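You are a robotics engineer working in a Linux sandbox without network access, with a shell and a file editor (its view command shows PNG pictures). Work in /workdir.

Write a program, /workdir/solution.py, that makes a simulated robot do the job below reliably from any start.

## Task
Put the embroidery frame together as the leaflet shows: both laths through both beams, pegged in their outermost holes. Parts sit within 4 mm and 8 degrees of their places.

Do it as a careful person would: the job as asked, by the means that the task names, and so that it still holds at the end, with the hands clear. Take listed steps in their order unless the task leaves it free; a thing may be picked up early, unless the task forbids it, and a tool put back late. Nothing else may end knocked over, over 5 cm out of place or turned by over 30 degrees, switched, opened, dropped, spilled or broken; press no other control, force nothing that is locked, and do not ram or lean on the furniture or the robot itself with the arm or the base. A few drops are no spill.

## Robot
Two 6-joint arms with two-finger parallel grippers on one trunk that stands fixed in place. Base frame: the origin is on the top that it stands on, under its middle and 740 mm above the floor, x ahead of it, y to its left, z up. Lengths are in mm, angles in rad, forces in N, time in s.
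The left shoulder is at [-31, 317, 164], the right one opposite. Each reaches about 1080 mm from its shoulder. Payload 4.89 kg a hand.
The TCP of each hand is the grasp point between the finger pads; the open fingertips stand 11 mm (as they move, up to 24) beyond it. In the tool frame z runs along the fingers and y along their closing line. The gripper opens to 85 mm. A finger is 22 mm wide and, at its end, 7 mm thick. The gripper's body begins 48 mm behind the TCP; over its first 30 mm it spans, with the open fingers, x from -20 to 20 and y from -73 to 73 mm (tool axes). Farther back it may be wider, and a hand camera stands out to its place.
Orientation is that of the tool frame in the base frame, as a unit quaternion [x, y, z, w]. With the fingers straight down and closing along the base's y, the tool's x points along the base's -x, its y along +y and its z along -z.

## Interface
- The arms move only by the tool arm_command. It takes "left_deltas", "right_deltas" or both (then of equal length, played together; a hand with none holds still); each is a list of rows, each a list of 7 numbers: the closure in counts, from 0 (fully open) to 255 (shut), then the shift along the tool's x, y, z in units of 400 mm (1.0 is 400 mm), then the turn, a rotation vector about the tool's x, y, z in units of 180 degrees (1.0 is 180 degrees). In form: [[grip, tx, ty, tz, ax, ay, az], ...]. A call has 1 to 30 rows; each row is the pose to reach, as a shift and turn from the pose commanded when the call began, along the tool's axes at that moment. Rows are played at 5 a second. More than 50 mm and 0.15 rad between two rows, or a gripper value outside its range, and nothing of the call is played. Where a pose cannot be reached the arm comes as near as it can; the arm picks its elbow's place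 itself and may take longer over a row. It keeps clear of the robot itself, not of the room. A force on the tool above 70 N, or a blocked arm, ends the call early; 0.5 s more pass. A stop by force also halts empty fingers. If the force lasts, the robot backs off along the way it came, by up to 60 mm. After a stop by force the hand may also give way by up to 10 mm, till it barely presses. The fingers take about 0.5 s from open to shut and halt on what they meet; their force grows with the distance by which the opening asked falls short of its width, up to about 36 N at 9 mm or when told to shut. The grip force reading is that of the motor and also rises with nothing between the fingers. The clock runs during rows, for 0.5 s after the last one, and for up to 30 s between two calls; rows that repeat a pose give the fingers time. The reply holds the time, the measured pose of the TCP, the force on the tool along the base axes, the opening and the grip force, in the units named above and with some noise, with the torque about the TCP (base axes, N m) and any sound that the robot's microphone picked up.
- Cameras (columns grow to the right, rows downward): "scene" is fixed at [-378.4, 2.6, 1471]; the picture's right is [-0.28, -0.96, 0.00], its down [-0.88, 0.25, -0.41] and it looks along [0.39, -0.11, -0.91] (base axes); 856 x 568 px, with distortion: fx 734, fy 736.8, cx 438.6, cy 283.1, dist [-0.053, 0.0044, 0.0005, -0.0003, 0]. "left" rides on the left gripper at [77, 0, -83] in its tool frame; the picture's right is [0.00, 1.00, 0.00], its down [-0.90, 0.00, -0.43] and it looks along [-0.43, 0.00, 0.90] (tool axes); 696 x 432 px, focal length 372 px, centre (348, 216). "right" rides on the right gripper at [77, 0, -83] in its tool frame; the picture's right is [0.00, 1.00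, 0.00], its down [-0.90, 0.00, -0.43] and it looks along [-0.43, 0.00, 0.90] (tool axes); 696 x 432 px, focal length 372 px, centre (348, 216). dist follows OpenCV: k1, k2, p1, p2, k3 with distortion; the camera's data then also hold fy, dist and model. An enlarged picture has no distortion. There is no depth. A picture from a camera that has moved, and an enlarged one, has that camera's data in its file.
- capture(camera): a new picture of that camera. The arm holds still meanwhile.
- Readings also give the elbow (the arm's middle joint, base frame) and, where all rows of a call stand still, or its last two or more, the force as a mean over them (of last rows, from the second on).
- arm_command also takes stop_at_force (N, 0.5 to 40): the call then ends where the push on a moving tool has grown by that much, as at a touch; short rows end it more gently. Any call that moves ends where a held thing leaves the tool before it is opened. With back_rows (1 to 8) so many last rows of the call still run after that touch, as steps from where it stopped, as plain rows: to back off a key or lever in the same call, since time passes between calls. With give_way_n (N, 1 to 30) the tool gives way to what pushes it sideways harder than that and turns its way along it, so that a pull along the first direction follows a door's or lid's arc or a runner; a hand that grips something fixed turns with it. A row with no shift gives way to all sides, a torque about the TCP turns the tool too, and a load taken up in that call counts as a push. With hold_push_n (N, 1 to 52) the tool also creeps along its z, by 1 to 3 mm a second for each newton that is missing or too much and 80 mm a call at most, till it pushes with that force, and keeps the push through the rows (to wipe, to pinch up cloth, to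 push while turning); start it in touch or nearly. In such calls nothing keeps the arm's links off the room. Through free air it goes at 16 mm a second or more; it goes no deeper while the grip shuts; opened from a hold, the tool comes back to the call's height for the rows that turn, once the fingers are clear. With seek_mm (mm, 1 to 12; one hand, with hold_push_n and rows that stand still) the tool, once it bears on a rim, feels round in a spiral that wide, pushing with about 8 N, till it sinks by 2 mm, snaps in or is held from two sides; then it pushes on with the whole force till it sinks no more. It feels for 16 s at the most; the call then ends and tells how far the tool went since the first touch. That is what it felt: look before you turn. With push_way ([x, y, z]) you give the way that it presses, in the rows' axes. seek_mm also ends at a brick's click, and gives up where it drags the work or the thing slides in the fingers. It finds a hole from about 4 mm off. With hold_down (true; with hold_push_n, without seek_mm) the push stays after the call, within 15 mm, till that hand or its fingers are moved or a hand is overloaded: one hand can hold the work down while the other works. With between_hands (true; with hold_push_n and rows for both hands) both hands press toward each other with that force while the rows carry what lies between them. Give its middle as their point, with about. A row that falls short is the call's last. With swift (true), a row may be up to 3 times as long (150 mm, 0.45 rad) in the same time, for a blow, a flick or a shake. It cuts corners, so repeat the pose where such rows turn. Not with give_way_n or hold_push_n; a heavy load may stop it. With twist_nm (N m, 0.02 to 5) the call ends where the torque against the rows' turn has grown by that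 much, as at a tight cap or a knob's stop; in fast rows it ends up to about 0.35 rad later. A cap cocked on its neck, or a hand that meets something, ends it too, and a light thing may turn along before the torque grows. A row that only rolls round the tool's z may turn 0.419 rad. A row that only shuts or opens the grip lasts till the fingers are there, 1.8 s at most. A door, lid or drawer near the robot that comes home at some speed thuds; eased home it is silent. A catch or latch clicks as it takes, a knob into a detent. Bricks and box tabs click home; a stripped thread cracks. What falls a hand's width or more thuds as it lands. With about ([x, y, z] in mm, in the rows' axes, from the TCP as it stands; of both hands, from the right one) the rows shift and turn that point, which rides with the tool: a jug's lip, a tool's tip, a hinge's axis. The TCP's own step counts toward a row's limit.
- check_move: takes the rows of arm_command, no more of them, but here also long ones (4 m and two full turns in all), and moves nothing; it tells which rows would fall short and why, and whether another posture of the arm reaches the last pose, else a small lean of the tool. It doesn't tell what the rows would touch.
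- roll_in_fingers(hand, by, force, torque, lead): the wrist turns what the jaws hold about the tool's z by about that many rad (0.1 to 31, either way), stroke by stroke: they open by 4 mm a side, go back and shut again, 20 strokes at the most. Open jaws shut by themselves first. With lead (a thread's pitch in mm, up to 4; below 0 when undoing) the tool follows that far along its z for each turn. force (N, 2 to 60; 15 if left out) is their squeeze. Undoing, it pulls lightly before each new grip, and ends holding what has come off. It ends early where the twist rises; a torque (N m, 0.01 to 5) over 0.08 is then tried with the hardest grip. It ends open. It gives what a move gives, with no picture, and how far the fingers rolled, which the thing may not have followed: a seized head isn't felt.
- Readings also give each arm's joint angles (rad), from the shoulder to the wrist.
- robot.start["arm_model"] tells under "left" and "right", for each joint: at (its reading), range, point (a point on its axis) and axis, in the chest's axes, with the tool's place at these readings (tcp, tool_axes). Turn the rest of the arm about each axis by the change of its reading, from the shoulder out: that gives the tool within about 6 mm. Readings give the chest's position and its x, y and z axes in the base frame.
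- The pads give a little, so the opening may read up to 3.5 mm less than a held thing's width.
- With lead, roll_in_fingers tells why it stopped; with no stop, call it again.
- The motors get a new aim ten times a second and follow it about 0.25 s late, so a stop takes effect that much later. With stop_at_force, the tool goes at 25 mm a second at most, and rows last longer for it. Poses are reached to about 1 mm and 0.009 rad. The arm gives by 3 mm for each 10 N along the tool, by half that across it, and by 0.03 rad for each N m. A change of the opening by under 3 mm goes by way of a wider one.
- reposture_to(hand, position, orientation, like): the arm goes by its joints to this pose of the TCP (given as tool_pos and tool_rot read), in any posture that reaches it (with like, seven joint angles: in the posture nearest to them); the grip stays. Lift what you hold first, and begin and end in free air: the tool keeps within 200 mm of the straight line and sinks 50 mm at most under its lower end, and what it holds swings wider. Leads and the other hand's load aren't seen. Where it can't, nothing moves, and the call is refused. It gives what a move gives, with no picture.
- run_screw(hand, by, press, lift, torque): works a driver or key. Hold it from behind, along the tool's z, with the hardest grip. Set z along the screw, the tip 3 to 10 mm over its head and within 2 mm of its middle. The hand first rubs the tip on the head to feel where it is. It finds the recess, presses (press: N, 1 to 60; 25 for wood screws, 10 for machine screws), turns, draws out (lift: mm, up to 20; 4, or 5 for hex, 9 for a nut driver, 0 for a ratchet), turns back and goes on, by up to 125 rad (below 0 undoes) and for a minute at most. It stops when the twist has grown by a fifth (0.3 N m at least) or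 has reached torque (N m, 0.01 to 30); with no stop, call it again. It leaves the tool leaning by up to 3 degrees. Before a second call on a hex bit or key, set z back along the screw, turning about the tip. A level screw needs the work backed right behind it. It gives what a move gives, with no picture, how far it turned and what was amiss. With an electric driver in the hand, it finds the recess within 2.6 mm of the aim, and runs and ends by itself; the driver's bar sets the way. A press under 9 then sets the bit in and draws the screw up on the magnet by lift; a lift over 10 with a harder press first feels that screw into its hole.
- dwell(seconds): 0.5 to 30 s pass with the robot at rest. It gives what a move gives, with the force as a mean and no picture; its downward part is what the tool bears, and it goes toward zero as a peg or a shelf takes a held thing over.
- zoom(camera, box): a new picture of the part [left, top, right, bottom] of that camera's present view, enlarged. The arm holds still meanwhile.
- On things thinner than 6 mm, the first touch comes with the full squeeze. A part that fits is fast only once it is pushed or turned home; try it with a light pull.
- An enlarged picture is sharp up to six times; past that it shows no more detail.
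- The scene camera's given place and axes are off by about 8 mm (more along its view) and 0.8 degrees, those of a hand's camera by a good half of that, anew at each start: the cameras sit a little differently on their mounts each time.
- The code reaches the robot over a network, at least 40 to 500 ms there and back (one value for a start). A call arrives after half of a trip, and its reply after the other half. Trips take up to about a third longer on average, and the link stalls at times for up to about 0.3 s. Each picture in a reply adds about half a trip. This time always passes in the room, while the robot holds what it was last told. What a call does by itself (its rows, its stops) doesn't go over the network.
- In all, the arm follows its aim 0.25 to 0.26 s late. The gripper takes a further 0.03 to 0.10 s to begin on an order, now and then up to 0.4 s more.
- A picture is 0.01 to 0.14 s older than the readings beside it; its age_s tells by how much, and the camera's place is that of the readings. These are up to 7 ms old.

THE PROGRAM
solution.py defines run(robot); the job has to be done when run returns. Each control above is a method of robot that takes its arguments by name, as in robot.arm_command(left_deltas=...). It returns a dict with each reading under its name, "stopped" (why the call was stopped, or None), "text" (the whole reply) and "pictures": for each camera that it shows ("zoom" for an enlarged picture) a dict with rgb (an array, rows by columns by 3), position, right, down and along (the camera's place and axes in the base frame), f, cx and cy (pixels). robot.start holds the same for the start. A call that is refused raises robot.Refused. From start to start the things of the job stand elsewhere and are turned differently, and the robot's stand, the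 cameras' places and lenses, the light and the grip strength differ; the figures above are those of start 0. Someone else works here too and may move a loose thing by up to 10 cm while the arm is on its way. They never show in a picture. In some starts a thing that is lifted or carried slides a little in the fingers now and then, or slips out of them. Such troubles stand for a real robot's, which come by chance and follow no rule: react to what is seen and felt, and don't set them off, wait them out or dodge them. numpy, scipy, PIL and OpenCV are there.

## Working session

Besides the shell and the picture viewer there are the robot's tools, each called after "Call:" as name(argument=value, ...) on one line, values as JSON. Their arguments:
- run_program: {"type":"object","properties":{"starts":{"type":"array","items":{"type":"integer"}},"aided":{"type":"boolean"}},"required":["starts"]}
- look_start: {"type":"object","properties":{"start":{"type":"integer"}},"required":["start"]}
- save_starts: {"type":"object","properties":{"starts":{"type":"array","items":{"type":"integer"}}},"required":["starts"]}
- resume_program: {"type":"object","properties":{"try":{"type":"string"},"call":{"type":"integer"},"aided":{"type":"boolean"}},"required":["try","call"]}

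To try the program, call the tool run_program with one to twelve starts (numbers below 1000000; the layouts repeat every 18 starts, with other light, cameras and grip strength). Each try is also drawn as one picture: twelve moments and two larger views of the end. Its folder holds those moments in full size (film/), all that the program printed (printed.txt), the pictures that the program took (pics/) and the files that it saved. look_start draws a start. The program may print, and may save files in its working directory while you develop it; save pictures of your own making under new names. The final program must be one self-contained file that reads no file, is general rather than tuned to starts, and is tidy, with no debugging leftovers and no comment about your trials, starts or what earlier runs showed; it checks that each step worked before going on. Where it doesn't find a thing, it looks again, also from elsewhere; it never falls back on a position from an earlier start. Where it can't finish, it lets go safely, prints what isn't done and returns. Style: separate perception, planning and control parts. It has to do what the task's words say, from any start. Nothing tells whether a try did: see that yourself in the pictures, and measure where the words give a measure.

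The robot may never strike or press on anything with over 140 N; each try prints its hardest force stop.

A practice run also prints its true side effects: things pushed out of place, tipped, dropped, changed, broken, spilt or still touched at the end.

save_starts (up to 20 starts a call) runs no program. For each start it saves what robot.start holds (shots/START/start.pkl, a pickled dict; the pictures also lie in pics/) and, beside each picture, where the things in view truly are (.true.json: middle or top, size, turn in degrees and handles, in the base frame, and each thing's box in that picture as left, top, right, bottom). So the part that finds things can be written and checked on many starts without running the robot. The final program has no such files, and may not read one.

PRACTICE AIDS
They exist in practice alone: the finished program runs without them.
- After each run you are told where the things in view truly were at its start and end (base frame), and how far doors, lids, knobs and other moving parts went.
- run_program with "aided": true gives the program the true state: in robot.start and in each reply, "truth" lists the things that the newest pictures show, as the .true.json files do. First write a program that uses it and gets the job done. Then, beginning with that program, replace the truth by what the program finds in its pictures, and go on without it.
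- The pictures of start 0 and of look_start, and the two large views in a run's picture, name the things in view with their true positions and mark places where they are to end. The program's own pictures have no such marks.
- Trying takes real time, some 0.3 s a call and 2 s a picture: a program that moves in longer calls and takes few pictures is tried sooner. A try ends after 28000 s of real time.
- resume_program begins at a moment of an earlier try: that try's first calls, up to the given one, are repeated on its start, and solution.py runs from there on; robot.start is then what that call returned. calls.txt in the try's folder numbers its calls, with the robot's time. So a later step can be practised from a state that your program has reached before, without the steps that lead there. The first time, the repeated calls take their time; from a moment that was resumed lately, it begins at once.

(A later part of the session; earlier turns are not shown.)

```bash
cd /workdir && cat src/e_job.py && cat dev/dbg.py && cat dev/r.py
```

```text
class Assembly:
    """The job, step by step. Each step looks first, acts, and checks what came of it."""

    def __init__(self, robot):
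        self.left, self.right = Hand(robot, "left"), Hand(robot, "right")
        self.pair = None
        self.beams = None

    # Looking

    def search(self, poses, finder, what):
        """What the finder gives from the first of these poses where it finds anything."""
        for pose in poses:
            try:
                self.right.go(pose)
            except Trouble:
                continue
            found = finder(self.right.look())
            if found is not None and len(found):
                return found
            log('NOT FOUND', what, fp(pose))
        raise Trouble(f"cannot find {what}")

    def survey(self):
        """Takes the left arm out of the way and calibrates the right hand's camera on the parts."""
        left, right = self.left, self.right
        left.travel(raised(left.aim, 350 - left.aim[2]), pose_at(220, 80, 350, -90), *(pose_at(*p) for p in LEFT_WAY_OUT))
        right.travel(raised(right.aim, 350 - right.aim[2]), pose_at(400, -420, 350, 45), pose_at(280, -150, 350, 90))
        views = []
        for poses in (SURVEY, BEAM_VIEWS + LATH_VIEWS):
            for pose in poses:
                right.go(pose_at(*pose))
                views.append(right.look())
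            misfit = calibrate(views, TABLE)
            log('cal', misfit, right.camera.mount)
            if misfit < 0.6:
                return
        raise Trouble("the hand camera's pictures do not agree with each other")

    def find_both_beams(self, near=None):
        """The nearer and the farther beam, as seen from the right."""
        def both(view):
            beams = [beam.facing(0) for beam in find_beams(view, TABLE)]
            return sorted(beams, key=lambda beam: beam.centre[1]) if len(beams) == 2 else None

        close = [] if near is None else [view_pose(near + [48, 0], BEAM_HEIGHT, 245, 0, 25)]
        self.beams = self.search(close + [pose_at(*p) for p in BEAM_VIEWS], both, "both beams")
        log('beams', *map(fb, self.beams), 'rel', self.beams[0].local(self.beams[1].centre), tr('beam'))
        return self.beams

    # The beams

    def slide_beam(self, beam, station, *goals, room=30.0):
        """Takes a beam at that distance from its middle and slides it over the table by way of the goals.

        With little room beside the beam only the thin ends of the fingers go down.
        """
        hand = self.right
        grip = grasp_pose(beam.point(station), 8 if room > 18 else 20, beam.angle, 0, BEAM_WIDTH)
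        hand.set_gap(48 if room > 26 else 38)
        hand.go(raised(grip, 28))
        hand.lower_to(grip, within=2 if room > 26 else 0.8)
        hand.take(BEAM_WIDTH)
        held, start = measure_beam(hand.look(), beam), hand.pose
        log('held', fb(held), fb(beam))
        if held is None and abs(station + 10) < 5:
            raise Trouble("the beam is not where it was")
        for goal in goals:
            target = carried(start, held or beam, goal)
            if not hand.shift(target - hand.pose, step=10):
                raise Trouble("the beam does not slide")
        hand.settle(target, 0.5, 2)
        hand.leave(40)

    def push(self, spot, way, gap, length):
        """Pushes along the table with the edges of both fingers, from just before the spot."""
        hand = self.right
        start = grasp_pose(spot - (FINGER_WIDTH / 2 + 6) * way, 5, np.arctan2(-way[1], -way[0]), 0, gap)
        hand.set_gap(gap)
        hand.go(raised(start, 28), 80)
        hand.lower_to(start, within=2)
        hand.shift((6 + length) * way, limit=8)
        hand.travel(hand.aim - np.pad(5 * way, (0, 4)), raised(hand.aim, 45) - np.pad(5 * way, (0, 4)), step=20)

    def pair_beams(self):
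        """Lays the beams side by side with their ends flush, so that their slots line up."""
        focus = None
        for _ in range(12):
            near, far = self.find_both_beams(focus)
            along, across = near.local(far.centre)
            focus, pair = (near.centre + far.centre) / 2, middle_of(near, far)
            if not lies_at(far, near.shifted(0, 46), 22):
                beam, other = (far, near) if lies_at(near, PAIRING_PLACE, 12) else (near, far)
                goal = near.shifted(0, 58) if beam is far else PAIRING_PLACE
                station = grip_station(beam, other)
                if station is None:
                    raise Trouble("there is no room to take a beam")
                if beam is far and abs(station) > 30:
                    goal = goal.shifted(0, 12)
                self.slide_beam(beam, station, goal)
                focus = None if beam is near else near.point(0, 30)
            elif across > BEAM_WIDTH + 0.8 or abs(far.angle - near.angle) > 0.006:
                self.push(far.point(0, BEAM_WIDTH / 2), -near.across, 85, across - BEAM_WIDTH + 4)
            elif abs(along) > 0.6:
                self.push(pair.point(BEAM_LENGTH / 2 + abs(along) / 2), -pair.along, 25, abs(along) + 4)
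            else:
                self.pair = pair
                return
        raise Trouble("the beams do not come to lie side by side")

    def hold_pair(self, threading):
        """Takes both beams in the left hand and slides them to where the next lath goes in."""
        hand = self.left
        grip = grasp_pose(self.pair.point(threading.hold_at), 4, self.pair.angle, np.radians(threading.hold_lean), 64)
        self.right.go(pose_at(180, -120, 160, 0, 25))
        if hand.aim[2] > 300:
            hand.travel(*(pose_at(*p) for p in LEFT_WAY_OUT[1::-1]), pose_at(70, 160, 200, 0))
        else:
            hand.leave(85, 30)
        hand.travel(raised(grip, 28))
        hand.lower_to(grip, within=1.5)
        hand.take(2 * BEAM_WIDTH)
        if not lies_at(self.pair, threading.place, 12):
            self.slide_pair(threading.place)
            hand.set_gap(72)
            hand.take(2 * BEAM_WIDTH)

    def slide_pair(self, goal):
        if not self.left.shift(carried(self.left.pose, self.pair, goal) - self.left.pose, step=12):
            raise Trouble("the beams do not slide")
        self.pair = goal

    def park_left(self):
        hand = self.left
        if hand.aim[2] < 300:
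            self.right.go(pose_at(180, -120, 160, 0, 25))
            hand.leave(85)
            hand.travel(pose_at(hand.aim[0], 170, 200, 0), *(pose_at(*p) for p in LEFT_WAY_OUT))

    def sight_pair(self, threading):
        """Measures the held beams by the ends at which the lath goes in."""
        def by_holes(view):
            beams = [measure_beam(view, self.pair.shifted(0, k * BEAM_WIDTH / 2)) for k in (-1, 1)]
            if None in beams:
                return None
            holes = [measure_hole(view, beam.point(threading.side * SLOT_OFFSET), BEAM_HEIGHT) for beam in beams]
            log('sight', *map(fb, beams), holes, tr('beam'))
            if any(hole is None for hole in holes):
                return None
            return [Bar(hole, beam.angle).shifted(-threading.side * SLOT_OFFSET) for hole, beam in zip(holes, beams)]

        end, yaw = self.pair.point(threading.side * SLOT_OFFSET, -20), np.degrees(self.pair.angle) - 90
        poses = [view_pose(end, BEAM_HEIGHT, distance, yaw, lean) for distance, lean in ((190, 45), (230, 50), (200, 38))]
        near, far = self.search(poses, by_holes, "the ends of the beams")
        self.pair = middle_of(near, far)
        if abs(near.local(far.centre)[0]) > 1.2:
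            raise Trouble("the slots of the beams do not line up")

    # The laths

    def take_lath(self, threading):
        hand = self.right
        hand.set_gap(85)
        laths = self.search([pose_at(*p) for p in LATH_VIEWS], lambda view: find_laths(view, LATH_TOP_ON_BOARD, TABLE),
                            "a lath")
        lath = min(laths, key=lambda lath: lath.centre[1]).facing(0)
        grip = grasp_pose(lath.point(threading.reach - LATH_LENGTH / 2), 14, lath.angle, np.radians(threading.lean), 20)
        hand.set_gap(32)
        hand.travel(raised(grip, 25))
        hand.lower_to(grip, 25)
        hand.take(LATH_WIDTH)
        held = measure_lath(hand.look(), lath)
        log('lath', fb(lath), fb(held), fp(hand.pose - grip))
        if held is None:
            raise Trouble("the lath is not where it was")
        return Grasp.of(hand.pose, at_height(held.point(-LATH_LENGTH / 2), held.top - LATH_THICKNESS / 2))

    def check_lath(self, grasp):
        """How the lath sits in the fingers now."""
        hand = self.right
        hand.check_hold(LATH_WIDTH)
        way = turn_of(hand.pose).apply([np.cos(grasp.lean), 0, np.sin(grasp.lean)])
        seen = track_lath(hand.look(), grasp.tip_at(hand.pose), way)
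        if seen is None:
            raise Trouble("the lath does not show between the fingers")
        log('track', seen[0] - grasp.tip_at(hand.pose), (seen[1] - way) * 100)
        tilt = np.arcsin(seen[1][2]) - np.arcsin(way[2])
        return Grasp(Grasp.of(hand.pose, seen[0]).tip, grasp.lean - tilt)

    def depth_of(self, grasp):
        """How far the tip of the held lath is in its slot."""
        return self.pair.local(grasp.tip_at(self.right.pose))[1] + BEAM_WIDTH

    def thread_lath(self, threading):
        """Brings a lath from the board and starts it through both beams."""
        hand, pair = self.right, self.pair
        grasp = self.take_lath(threading)
        before = threading.lath_in(pair, -5)
        tip = at_height(before.point(-LATH_LENGTH / 2), SLOT_Z + 0.3)
        ready, lifted = grasp.pose_for(tip, before.angle), raised(hand.aim, 35)
        hand.travel(lifted, step=15)
        hand.travel(*(pose_at(x, y, lifted[2], yaw, threading.lean) for x, y, yaw in threading.way_round),
                    raised(ready, lifted[2] - ready[2]), raised(ready, 10), step=25)

        for lift in (0.0, 1.2, -1.2, 2.4, -2.4):
            grasp = self.check_lath(grasp)
            ready = raised(grasp.pose_for(tip, before.angle), lift)
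            hand.shift(ready - hand.pose, limit=5)
            hand.settle(ready, 0.4)
            log('ready', fp(hand.pose - ready), grasp.tip_at(hand.pose) - tip)
            entered = hand.shift(pair.across * (12 - self.depth_of(grasp)), step=3, limit=4)
            log('enter', entered, self.depth_of(grasp), grasp.tip_at(hand.pose)[2], hand.force)
            if entered:
                entered = hand.shift(pair.across * (min(threading.stroke, THREADED_DEPTH) - self.depth_of(grasp)), step=5, limit=8)
                log('through', entered, self.depth_of(grasp), grasp.tip_at(hand.pose)[2], hand.force)
            if entered:
                hand.leave(32, 40)
                return self.depth_of(grasp)
            hand.shift(pair.across * (-5 - self.depth_of(grasp)), step=5)
        raise Trouble("the lath does not go into its slot")

    def sight_lath(self, threading, depth):
        """The lath that sticks out of the slot by about so much."""
        guess = threading.lath_in(self.pair, depth)

        def by_holes(view):
            outside = LATH_HOLES[LATH_HOLES + LATH_LENGTH / 2 > depth + 8]
            lath = measure_lath(view, Bar(guess.centre, guess.angle, guess.top - 0.6), outside)
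            return lath and [lath]

        spot, yaw = self.pair.point(threading.side * SLOT_OFFSET, -85), np.degrees(guess.angle)
        poses = [view_pose(spot, guess.top, distance, yaw, lean) for distance, lean in ((170, 25), (200, 15))]
        return self.search(poses, by_holes, "the lath in its slot")[0]

    def set_lath(self, threading, depth):
        """Slides the lath until its outermost hole lies under the hole of the far beam."""
        hand = self.right
        for _ in range(4):
            lath = self.sight_lath(threading, depth)
            depth = self.pair.local(lath.point(-LATH_LENGTH / 2))[1] + BEAM_WIDTH
            log('depth', depth, fb(lath), tr('lath'))
            if abs(THREADED_DEPTH - depth) < 0.9:
                return
            spot = lath.point(depth + 40 + min(max(THREADED_DEPTH - depth, 0), 45) - LATH_LENGTH / 2)
            grip = grasp_pose(spot, 4, lath.angle, np.radians(threading.lean), 20)
            hand.travel(raised(grip, 25))
            hand.lower_to(grip, 25)
            hand.take(LATH_WIDTH)
            tip, sag = lath.point(-LATH_LENGTH / 2), sag_in_slot(depth)
            grasp = Grasp.of(hand.pose, at_height(tip, SLOT_Z - 0.4 + sag * depth), sag)
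            hand.shift(grasp.pose_for(at_height(tip, SLOT_Z), hand.pose[YAW]) - hand.pose)
            log('level', hand.force, hand.read('wrist_torque'))
            if hand.shift(self.pair.across * (THREADED_DEPTH - self.depth_of(grasp)), step=5, limit=10):
                hand.shift(self.pair.across * (THREADED_DEPTH - self.depth_of(grasp)), limit=10)
            depth = self.depth_of(grasp)
            log('stroke', depth, hand.force)
            hand.leave(32, 40)
        raise Trouble("the lath does not come to its depth")

    def fit_lath(self, threading):
        self.hold_pair(threading)
        self.sight_pair(threading)
        self.set_lath(threading, self.thread_lath(threading))

    # The pegs

    def take_peg(self):
        hand = self.right
        hand.set_gap(85)
        hand.go(pose_at(150, -150, 150, 90, 30))
        pegs = self.search([pose_at(*p) for p in PEG_VIEWS], lambda view: find_pegs(view, PEG_TOP_ON_BOARD, (-100, 340, -380, -60)), "a peg")
        peg = max(pegs, key=lambda peg: peg[0])
        grip = grasp_pose(peg + [0, -4], 36, np.pi / 2, np.radians(30), 15)
        hand.set_gap(30)
        hand.travel(raised(grip, 25))
        hand.lower_to(grip, 25)
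        hand.take(2 * PEG_RADIUS)
        held = measure_peg(hand.look(), peg, PEG_TOP_ON_BOARD)
        log('peg', peg, held, fp(hand.pose - grip), tr('peg'))
        grasp = Grasp.of(hand.pose, at_height(peg, PEG_TOP_ON_BOARD - PEG_HEAD - PEG_SHAFT))
        grasp.tip[1] = 0.0
        hand.shift([0, 0, 32], step=6)
        log('lifted', hand.force, hand.gap)
        return grasp

    def fit_peg(self, which, side):
        hand, beam = self.right, self.beams[which]
        grasp = self.take_peg()
        hole, yaw = beam.point(side * SLOT_OFFSET), np.radians(-30)
        hand.go(pose_at(150, -150, 120, 90, 30), 110, 30)
        hand.go(grasp.pose_for(at_height(hole + 22 * unit(yaw), 42), yaw), 110, 30)
        hand.check_hold(2 * PEG_RADIUS)
        seen = measure_hole(hand.look(), hole, BEAM_HEIGHT)
        log('hole', seen, hole, 'tip', grasp.tip_at(hand.pose), tr('peg'))
        hole = hole if seen is None else seen
        for aside in (0, 2, -2, 4, -4):
            ready = grasp.pose_for(at_height(hole + aside * unit(yaw), 36), yaw)
            hand.travel(ready, step=15)
            hand.settle(ready, 0.4, 4)
            hand.shift([0, 0, -38], step=2.5, limit=7)
            log('   in', grasp.tip_at(hand.pose) - at_height(hole, 0), hand.force)
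            if grasp.tip_at(hand.pose)[2] < 11.5:
                break
            hand.shift([0, 0, ready[2] - hand.pose[2]], step=5)
        else:
            raise Trouble("the peg does not go in")
        hand.leave(30, 40)
        log('seated', measure_peg(hand.look(), hole, PEG_TOP_SEATED), hole, tr('peg'))

    def draw_aside(self, beam, by):
        """Slides a beam that has no room for a finger behind it, with the fingertips pressed on its top."""
        hand = self.right
        press = grasp_pose(beam.point(0, 6), BEAM_HEIGHT, beam.angle, 0, 0)
        hand.set_gap(0)
        hand.go(raised(press, 6))
        hand.settle(raised(press, 4), 1.0, 2)
        hand.shift([0, 0, -9], step=1.5, limit=3)
        if abs(hand.pose[2] - press[2]) > 3:
            raise Trouble("the beam is not where it was")
        rest = hand.force
        hand.play([hand.aim] * 6 + path_through([hand.aim, hand.aim + np.pad(by * beam.across, (0, 4))], 3), hold_push_n=9)
        log('dragged', hand.force - rest, fp(hand.pose - press))
        hand.shift([0, 0, 50], step=20)
        hand.aim[:3] = hand.pose[:3]
        hand.set_gap(85)

    def spread(self):
        """Slides the near beam along the laths to their outermost holes, square to the far one."""
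        home = PEGGING_PLACE.shifted(0, BEAM_WIDTH / 2)
        for _ in range(8):
            near, far = self.find_both_beams(np.mean([beam.centre for beam in self.beams], 0))
            goal, apart = far.shifted(0, -2 * OUTER_HOLE), -far.local(near.centre)[1]
            if lies_at(near, goal, 1.2):
                return
            if apart < BEAM_WIDTH + 11:
                self.draw_aside(near, -22)
            elif not lies_at(far, home, 16):
                self.slide_beam(far, 10, near.shifted(0, apart), home, room=apart - BEAM_WIDTH)
            else:
                self.slide_beam(near, -10, far.shifted(0, -apart), goal, room=apart - BEAM_WIDTH)
        raise Trouble("the near beam does not come to the outermost holes")

    def clear_for_pegs(self):
        self.right.go(pose_at(180, -120, 160, 0, 25))
        self.slide_pair(PEGGING_PLACE)
        self.park_left()
        self.find_both_beams(self.pair.centre)

    def steps(self):
        return [(self.survey,), (self.pair_beams,), (self.fit_lath, THREADINGS[0]), (self.fit_lath, THREADINGS[1]),
                (self.clear_for_pegs,), (self.fit_peg, 1, 1), (self.fit_peg, 1, -1), (self.spread,),
                (self.fit_peg, 0, 1), (self.fit_peg, 0, -1), (self.spread,)]

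    def work(self, first=0):
        for number, (step, *arguments) in list(enumerate(self.steps()))[first:]:
            mark(number, self)
            step(*arguments)


def run(robot):
    robot = spy(robot)
    Assembly(robot).work()

import pickle,time
np.set_printoptions(precision=2,suppress=True,linewidth=220)
class Spy:
    def __init__(s,r): s._r=r; s.start=r.start; s.Refused=r.Refused; s.n=0; s.truth=None; s.t=0; s.pics=[]
    def __getattr__(s,k):
        f=getattr(s._r,k)
        def g(**kw):
            o=f(**kw); s.n+=1; s.t=o.get('t',s.t)
            if 'truth' in o: s.truth=o['truth']
            if 'thud' in o['text'] or 'sound' in o['text'] or 'heard' in o['text']: log('SOUND',[l for l in o['text'].split('\n') if 'thud' in l or 'sound' in l or 'heard' in l])
            return o
        return g
SPY=[None]
def spy(robot):
    SPY[0]=Spy(robot); return SPY[0]
def log(*a): print('#%d %.0fs'%(SPY[0].n,SPY[0].t),*a)
def fb(b): return None if b is None else '(%.2f %.2f %.2fd z%.1f)'%(*b.centre,np.degrees(b.angle),b.top)
def fp(p): return '[%.2f %.2f %.2f | %.2f %.2f %.2f]'%(*p[:3],*np.degrees(p[3:]))
def tr(name):
    T=SPY[0].truth or []
    T=T['things'] if isinstance(T,dict) else T
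    return ' '.join('<%.0f %.0f %.0f y%.0f t%.0f>'%(*t['centre'],t['yaw'],t['tilt']) for t in T if name in t['name'] and 'board' not in t['name'])
def plain(v):
    if isinstance(v,np.ndarray): return ('A',v.tolist())
    if isinstance(v,(Bar,Grasp,Camera,Hand)): return (type(v).__name__,{k:plain(x) for k,x in vars(v).items() if k not in('robot','reading')})
    if isinstance(v,(list,tuple)): return ('L',[plain(x) for x in v])
    if isinstance(v,dict): return ('D',[(plain(k),plain(x)) for k,x in v.items()])
    if isinstance(v,(np.floating,np.integer)): return v.item()
    return v if v is None or isinstance(v,(int,float,str,bool)) else None
def rich(v,robot):
    if not isinstance(v,tuple): return v
    k,x=v
    if k=='A': return np.array(x)
    if k=='L': return [rich(e,robot) for e in x]
    if k=='D': return {(tuple(rich(a,robot)) if isinstance(a,tuple) else a):rich(b,robot) for a,b in x}
    o=object.__new__(globals()[k]); vars(o).update({n:rich(e,robot) for n,e in x.items()})
    if k=='Hand': o.robot,o.reading=robot,robot.start
    return o
def mark(name,job):
    log('MARK',name); open('marks.txt','a').write(repr((SPY[0].n,name,{k:plain(v) for k,v in vars(job).items()}))+'\n')
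def restore(robot,state):
    robot=spy(robot); robot.n=state[0]; job=Assembly(robot); vars(job).update({k:rich(v,robot) for k,v in state[2].items()}); return job
def chk(H,p):
    try: t=H.robot.check_move(**{H.name+'_deltas':H.rows([p])})['text']
    except H.robot.Refused as e: t='REFUSED '+str(e)
    return t
def ok(H,p):
    t=chk(H,p); return 'Y' if 'every row is in reach' in t else 'b' if "robot's body" in t else 'o' if 'other arm' in t else '?'
def run(robot): restore(robot,STATE).work(STATE[1])
```

View /workdir/start0/pics/000_scene.png

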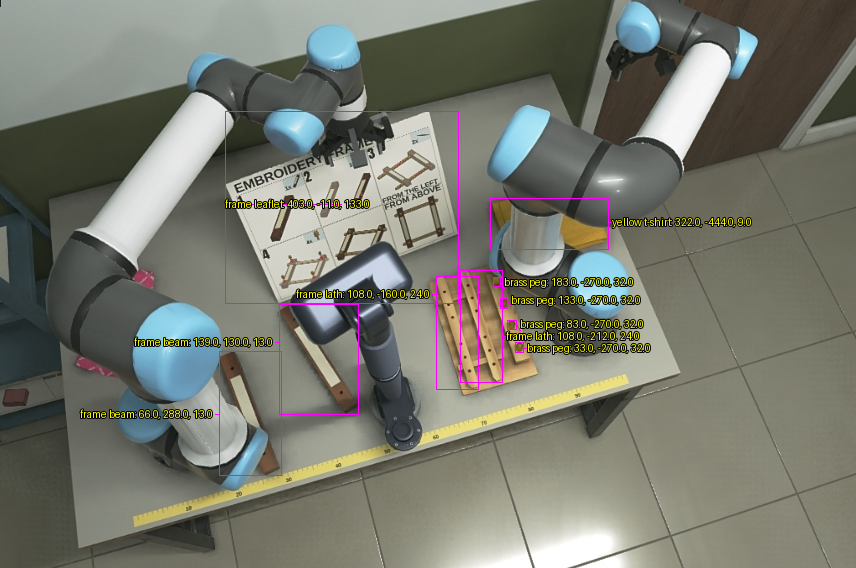

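```bash
cd /workdir && cat runs/032_start2/printed.txt | cut -c1-220 | head -120; cat dev/watch.py; cat dev/col2.py | head -80
```

```text
#0 0s MARK 0
#16 32s cal 0.16683534520366872 [ 2.57  1.43 -5.53  0.   -0.   -0.  ]
#16 32s MARK 1
#18 36s beams (113.53 120.73 10.42d z26.0) (145.14 292.06 15.84d z26.0) rel [ 62.07 162.78] <114 121 13 y-80 t0> <145 292 13 y-74 t0>
#23 44s held (113.75 120.94 10.41d z26.0) (113.53 120.73 10.42d z26.0)
#29 52s beams (99.73 156.82 -0.35d z26.0) (145.37 291.95 15.88d z26.0) rel [ 44.81 135.41] <100 157 13 y-90 t0> <145 292 13 y-74 t0>
#34 60s held None (145.37 291.95 15.88d z26.0)
#39 68s beams (99.50 157.18 -0.34d z26.0) (99.68 214.10 -0.37d z26.0) rel [-0.16 56.91] <100 157 13 y-90 t0> <100 214 13 y-90 t0>
#47 85s beams (99.36 153.53 -0.33d z26.0) (99.18 185.52 -0.33d z26.0) rel [-0.37 31.99] <100 154 13 y-90 t0> <99 186 13 y-90 t0>
#47 85s MARK 2
#57 111s sight (99.44 152.84 -0.46d z26.0) (99.33 184.75 -0.47d z26.0) [array([194.31, 152.13]), array([194.15, 184.07])] <100 153 13 y-90 t0> <99 185 13 y-90 t0>
#65 123s lath (136.54 -213.86 -0.78d z28.0) (136.56 -213.23 -0.88d z28.0) [-0.10 0.52 -0.28 | 0.21 -0.09 -0.08]
#68 129s track [-0.2  -0.04 -0.46] [ 0.34 -0.   -0.06]
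#72 134s ready [-0.21 0.09 0.22 | 0.17 -0.20 0.16] [-0.85  0.04 -0.26]
#73 136s enter True 12.138020288441055 12.944985777587856 [0.2 0.1 0.4]
#74 140s through True 82.483944817212 12.521955051218537 [ 0.2 -0.1 -0.9]
#78 144s depth 82.10502774132661 (193.15 93.21 -90.45d z16.0) <137 -162 24 y-91 t0> <193 93 12 y180 t1>
#78 144s MARK 3
#82 153s OFF left [0.94 -1.82 6.62 | -0.58 -0.13 0.48]
#90 176s sight (122.68 226.52 9.92d z26.0) (116.78 257.85 9.91d z26.0) [array([ 29.12, 210.16]), array([ 23.22, 241.48])] <123 226 13 y-80 t0> <117 258 13 y-80 t0>
#100 192s lath (137.26 -161.84 -0.76d z28.0) (137.25 -161.98 -0.60d z28.0) [0.02 -0.33 -0.45 | -0.16 0.24 0.35]
#103 198s track [ 0.1 -0.1 -0.2] [-0.06 -0.01  0.  ]
#107 203s ready [-1.07 -0.47 0.30 | 0.18 -0.37 0.09] [-1.42 -0.64 -0.29]
#108 206s enter True 11.97800395120479 12.886283849485679 [ 2.9 -1.  -0.4]
#109 208s through True 41.860285162499764 13.450947019082175 [ 1.8 -0.1 -1.5]
#113 212s depth 42.25379645021533 (45.16 112.66 -80.37d z16.0) <45 112 10 y-170 t2> <226 185 12 y-170 t1>
#117 218s level [0.9 0.  0.3] [0.01, -0.03, -0.04]
#119 222s stroke 83.31645269021487 [ 1.3  0.  -0.5]
#123 226s depth 82.77417943472918 (38.47 152.62 -80.27d z16.0) <38 152 12 y-170 t1> <226 185 12 y-170 t1>
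#123 226s MARK 4
#131 245s beams (138.06 243.19 0.23d z26.0) (137.67 275.17 0.22d z26.0) rel [-0.26 31.98] <138 243 13 y-90 t0> <138 275 13 y-90 t0>
#131 245s MARK 5
#141 261s peg [ 210.02 -272.98] [ 209.95 -272.74] [-0.02 0.06 -0.09 | 0.07 0.41 0.07] <61 -271 32 y89 t0> <111 -271 32 y89 t0> <161 -272 32 y89 t0> <210 -273 32 y89 t0>
#142 264s lifted [-0.3  0.6 -0.8] 14.8
#145 271s hole [232.42 275.21] [232.67 275.54] tip [251.86 265.24  42.33] <61 -271 32 y89 t0> <111 -271 32 y89 t0> <161 -272 32 y89 t0> <252 265 64 y-31 t0>
#151 281s    in [-0.16  0.47  1.89] [-0.6 -1.   6.6]
#154 284s seated [232.49 275.4 ] [232.42 275.21] <61 -271 32 y89 t0> <111 -271 32 y89 t0> <161 -272 32 y89 t0> <232 276 24 y-31 t0>
#154 284s MARK 6
#163 300s peg [ 110.54 -271.46] [ 110.75 -271.22] [0.26 -0.35 0.11 | -0.18 -0.00 0.05] <61 -271 32 y89 t0> <111 -271 32 y89 t0> <161 -272 32 y89 t0> <232 276 24 y-31 t0>
#164 302s lifted [ 0.  -0.3 -0.7] 14.9
#167 309s hole [ 42.35 274.53] [ 42.67 274.8 ] tip [ 61.85 264.03  42.33] <61 -271 32 y89 t0> <62 264 64 y-30 t0> <161 -272 32 y89 t0> <232 276 24 y-31 t0>
#169 315s STOP right [49.30 270.70 54.60 | -29.92 30.09 0.12] for [49.04 270.58 50.64 | -30.00 30.00 0.01] stopped in row 17 (right hand): the force on the tool changed by as much as was asked; the [0.4 0.7 0.6]
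#169 315s    in [ 0.1  -0.    2.01] [0.4 0.7 0.6]
#172 318s seated [ 42.79 274.55] [ 42.35 274.53] <61 -271 32 y89 t0> <43 275 24 y-30 t0> <161 -272 32 y89 t0> <232 276 24 y-31 t0>
#172 318s MARK 7
#174 320s beams (138.19 242.65 0.25d z26.0) (137.63 274.62 0.27d z26.0) rel [-0.42 31.97] <138 243 13 y-90 t0> <138 275 13 y-90 t0>
#178 327s STOP right [136.90 249.90 49.80 | 0.46 0.23 -0.12] for [137.34 248.61 44.64 | 0.05 -0.22 0.11] stopped in row 4 (right hand): the force on the tool changed by as much as was asked; the  [-0.3  0.9  1.3]
#179 330s dragged [-0.8  3.2  6. ] [-0.36 -19.75 0.10 | 0.21 -0.00 -0.46]
#183 336s beams (138.34 222.32 -1.67d z26.0) (139.14 268.91 -0.03d z26.0) rel [-0.56 46.59] <138 223 13 y-92 t0> <139 269 13 y-90 t0>
#189 344s held (138.26 222.48 -1.68d z26.0) (138.34 222.32 -1.67d z26.0)
#195 355s beams (138.42 89.55 0.13d z26.0) (138.92 269.22 -0.03d z26.0) rel [  0.91 179.67] <139 89 13 y-90 t0> <139 269 13 y-90 t0>
#195 355s MARK 8
#204 369s peg [ 160.46 -272.16] None [0.34 0.04 -0.09 | -0.02 0.08 0.09] <61 -271 32 y89 t0> <44 269 24 y-45 t0> <161 -272 32 y89 t0> <234 269 24 y-45 t0>
#205 372s lifted [-0.3 -0.3 -0.3] 14.9
#208 379s hole None [233.42  89.77] tip [251.66  79.45  41.25] <61 -271 32 y89 t0> <44 269 24 y-45 t0> <252 79 63 y-31 t0> <234 269 24 y-45 t0>
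#214 389s STOP right [240.20 85.60 54.10 | -29.71 30.39 -0.22] for [240.05 85.27 49.90 | -29.81 30.16 -0.11] stopped in row 16 (right hand): the force on the tool changed by as much as was asked; the [0.4 0.1 0.4]
#214 389s    in [-0.47  0.18  1.75] [0.4 0.1 0.4]
#217 392s seated [232.85  89.65] [233.42  89.77] <61 -271 32 y89 t0> <44 269 24 y-45 t0> <233 90 24 y-31 t0> <234 269 24 y-45 t0>
#217 392s MARK 9
#221 400s NOT FOUND a peg [108.00 -250.00 120.00 | 90.00 32.00 0.00]
#223 402s NOT FOUND a peg [150.00 -200.00 170.00 | 90.00 35.00 0.00]
#230 411s peg [  61.07 -270.57] [  59.83 -270.88] [0.33 -0.35 0.21 | 0.27 0.18 -0.07] <62 -271 32 y89 t0> <44 269 24 y-45 t0> <233 90 24 y-31 t0> <234 269 24 y-45 t0>
#231 414s lifted [-0.7 -0.8 -0.2] 14.9
#234 421s hole [43.05 89.06] [43.42 89.33] tip [62.04 79.2  41.61] <62 79 63 y-31 t0> <44 269 24 y-45 t0> <233 90 24 y-31 t0> <234 269 24 y-45 t0>
#240 431s STOP right [50.40 85.70 54.50 | -29.87 30.66 0.26] for [50.46 85.34 50.56 | -29.82 30.35 0.07] stopped in row 16 (right hand): the force on the tool changed by as much as was asked; the [-0.3  0.2  0. ]
#240 431s    in [0.11 0.54 1.87] [-0.3  0.2  0. ]
#243 434s seated [43.14 89.9 ] [43.05 89.06] <43 90 24 y-31 t0> <44 269 24 y-45 t0> <233 90 24 y-31 t0> <234 269 24 y-45 t0>
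#243 434s MARK 10
#245 436s beams (137.76 89.58 0.16d z26.0) (139.11 269.05 -0.11d z26.0) rel [  1.86 179.46] <138 90 13 y-90 t0> <139 269 13 y-90 t0>
#250 444s held (137.82 90.34 0.35d z26.0) (137.76 89.58 0.16d z26.0)
#256 452s beams (138.72 89.02 -0.21d z26.0) (138.10 269.12 -0.17d z26.0) rel [ -1.29 180.1 ] <139 89 13 y-90 t0> <138 269 13 y-90 t0>

_old=Spy.__getattr__
LEAF=[None]
def _new(s,k):
    g=_old(s,k)
    if k!='arm_command': return g
    def h(**kw):
        o=g(**kw)
        rows=list(kw.get('left_deltas') or kw.get('right_deltas'))
        if np.abs(np.array(rows)[:,1:4]).max()*400>40:
            T=s._r.capture(camera='scene').get('truth'); T=T['things'] if isinstance(T,dict) else T
            L=[(t['centre'],t['yaw'],t['tilt']) for t in T if 'leaflet' in t['name']]
            if L and L!=LEAF[0]:
                log('LEAFLET',L,list(kw)[0],o['left_tool_pos'],o['right_tool_pos']); LEAF[0]=L
        return o
    return h
Spy.__getattr__=_new

def things(name):
    T=SPY[0].truth; T=T['things'] if isinstance(T,dict) else T
    return [t for t in T if t['name']==name]
def run(robot):
    robot=spy(robot); job=Assembly(robot); R=job.right; job.survey()
    rng=np.random.default_rng(int(abs(robot.start['left_contact_force'][0]*1000+robot.start['right_contact_force'][1]*100+R.camera.mount[0]*1e4)))
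    D=[]
    def snap(tag,pose=None):
        if pose is not None:
            try: R.go(pose)
            except Trouble: log('no',tag); return
        pic=robot.capture(camera='right')['pictures']['right']
        D.append((tag,pic,R.pose,robot.truth))
    def drop(poses,frac,step):
        rows=path_through([R.aim,*poses],step); k=max(2,int(frac*len(rows))); rows=rows[:k+3]
        r=R.rows(rows)
        for x in r[k:]: x[0]=150
        R.reading=robot.arm_command(right_deltas=r[-30:] if len(r)<=30 else r[:30]); R.aim=R.pose; R.grip=150
        log('dropped at',fp(rows[k-1]),R.reading['stopped'])
        R.set_gap(85); R.shift([0,0,40],step=20); robot.dwell(seconds=2)
    over=[view_pose([x,y],0,310,0,25) for x,y in ((150,-170),(160,10),(150,180))]
    try:
        for p in PEG_VIEWS: snap('pegview',pose_at(*p))
        pegs=sorted([np.array(t['centre'][:2]) for t in things('brass peg')],key=lambda p:-p[0])
        for th,end in zip(THREADINGS,(pose_at(192,-40,0,-90,30),pose_at(60,80,0,-80,28))):
            job.take_lath(th); R.travel(raised(R.aim,35),step=15); z=R.aim[2]
            drop([pose_at(x,y,z,yaw,th.lean) for x,y,yaw in th.way_round]+[raised(end,z)],rng.uniform(0.15,0.9),25)
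            for p in over[:2]: snap('lath',p)
            log('laths',tr('lath'))
        for peg in pegs[:3]:
            grip = grasp_pose(peg + [0, -4], 36, np.pi / 2, np.radians(30), 15)
            R.set_gap(30); R.go(raised(grip, 25)); snap('peghover'); R.lower_to(grip, 25); R.take(15); snap('pegheld')
            R.shift([0,0,32],step=6); snap('peglifted'); z=R.aim[2]
            drop([pose_at(160,-120,z,70,30),pose_at(170,60,z,10,30),pose_at(150,200,z,-30,30)],rng.uniform(0.05,0.95),25)
            for p in over: snap('peg',p)
            log('pegs',tr('peg'))
    except Trouble as e: log('TROUBLE',e)
    pickle.dump((R.camera.mount,R.camera.cast,R.camera.from_tool,D),open('col2.pkl','wb'))
```

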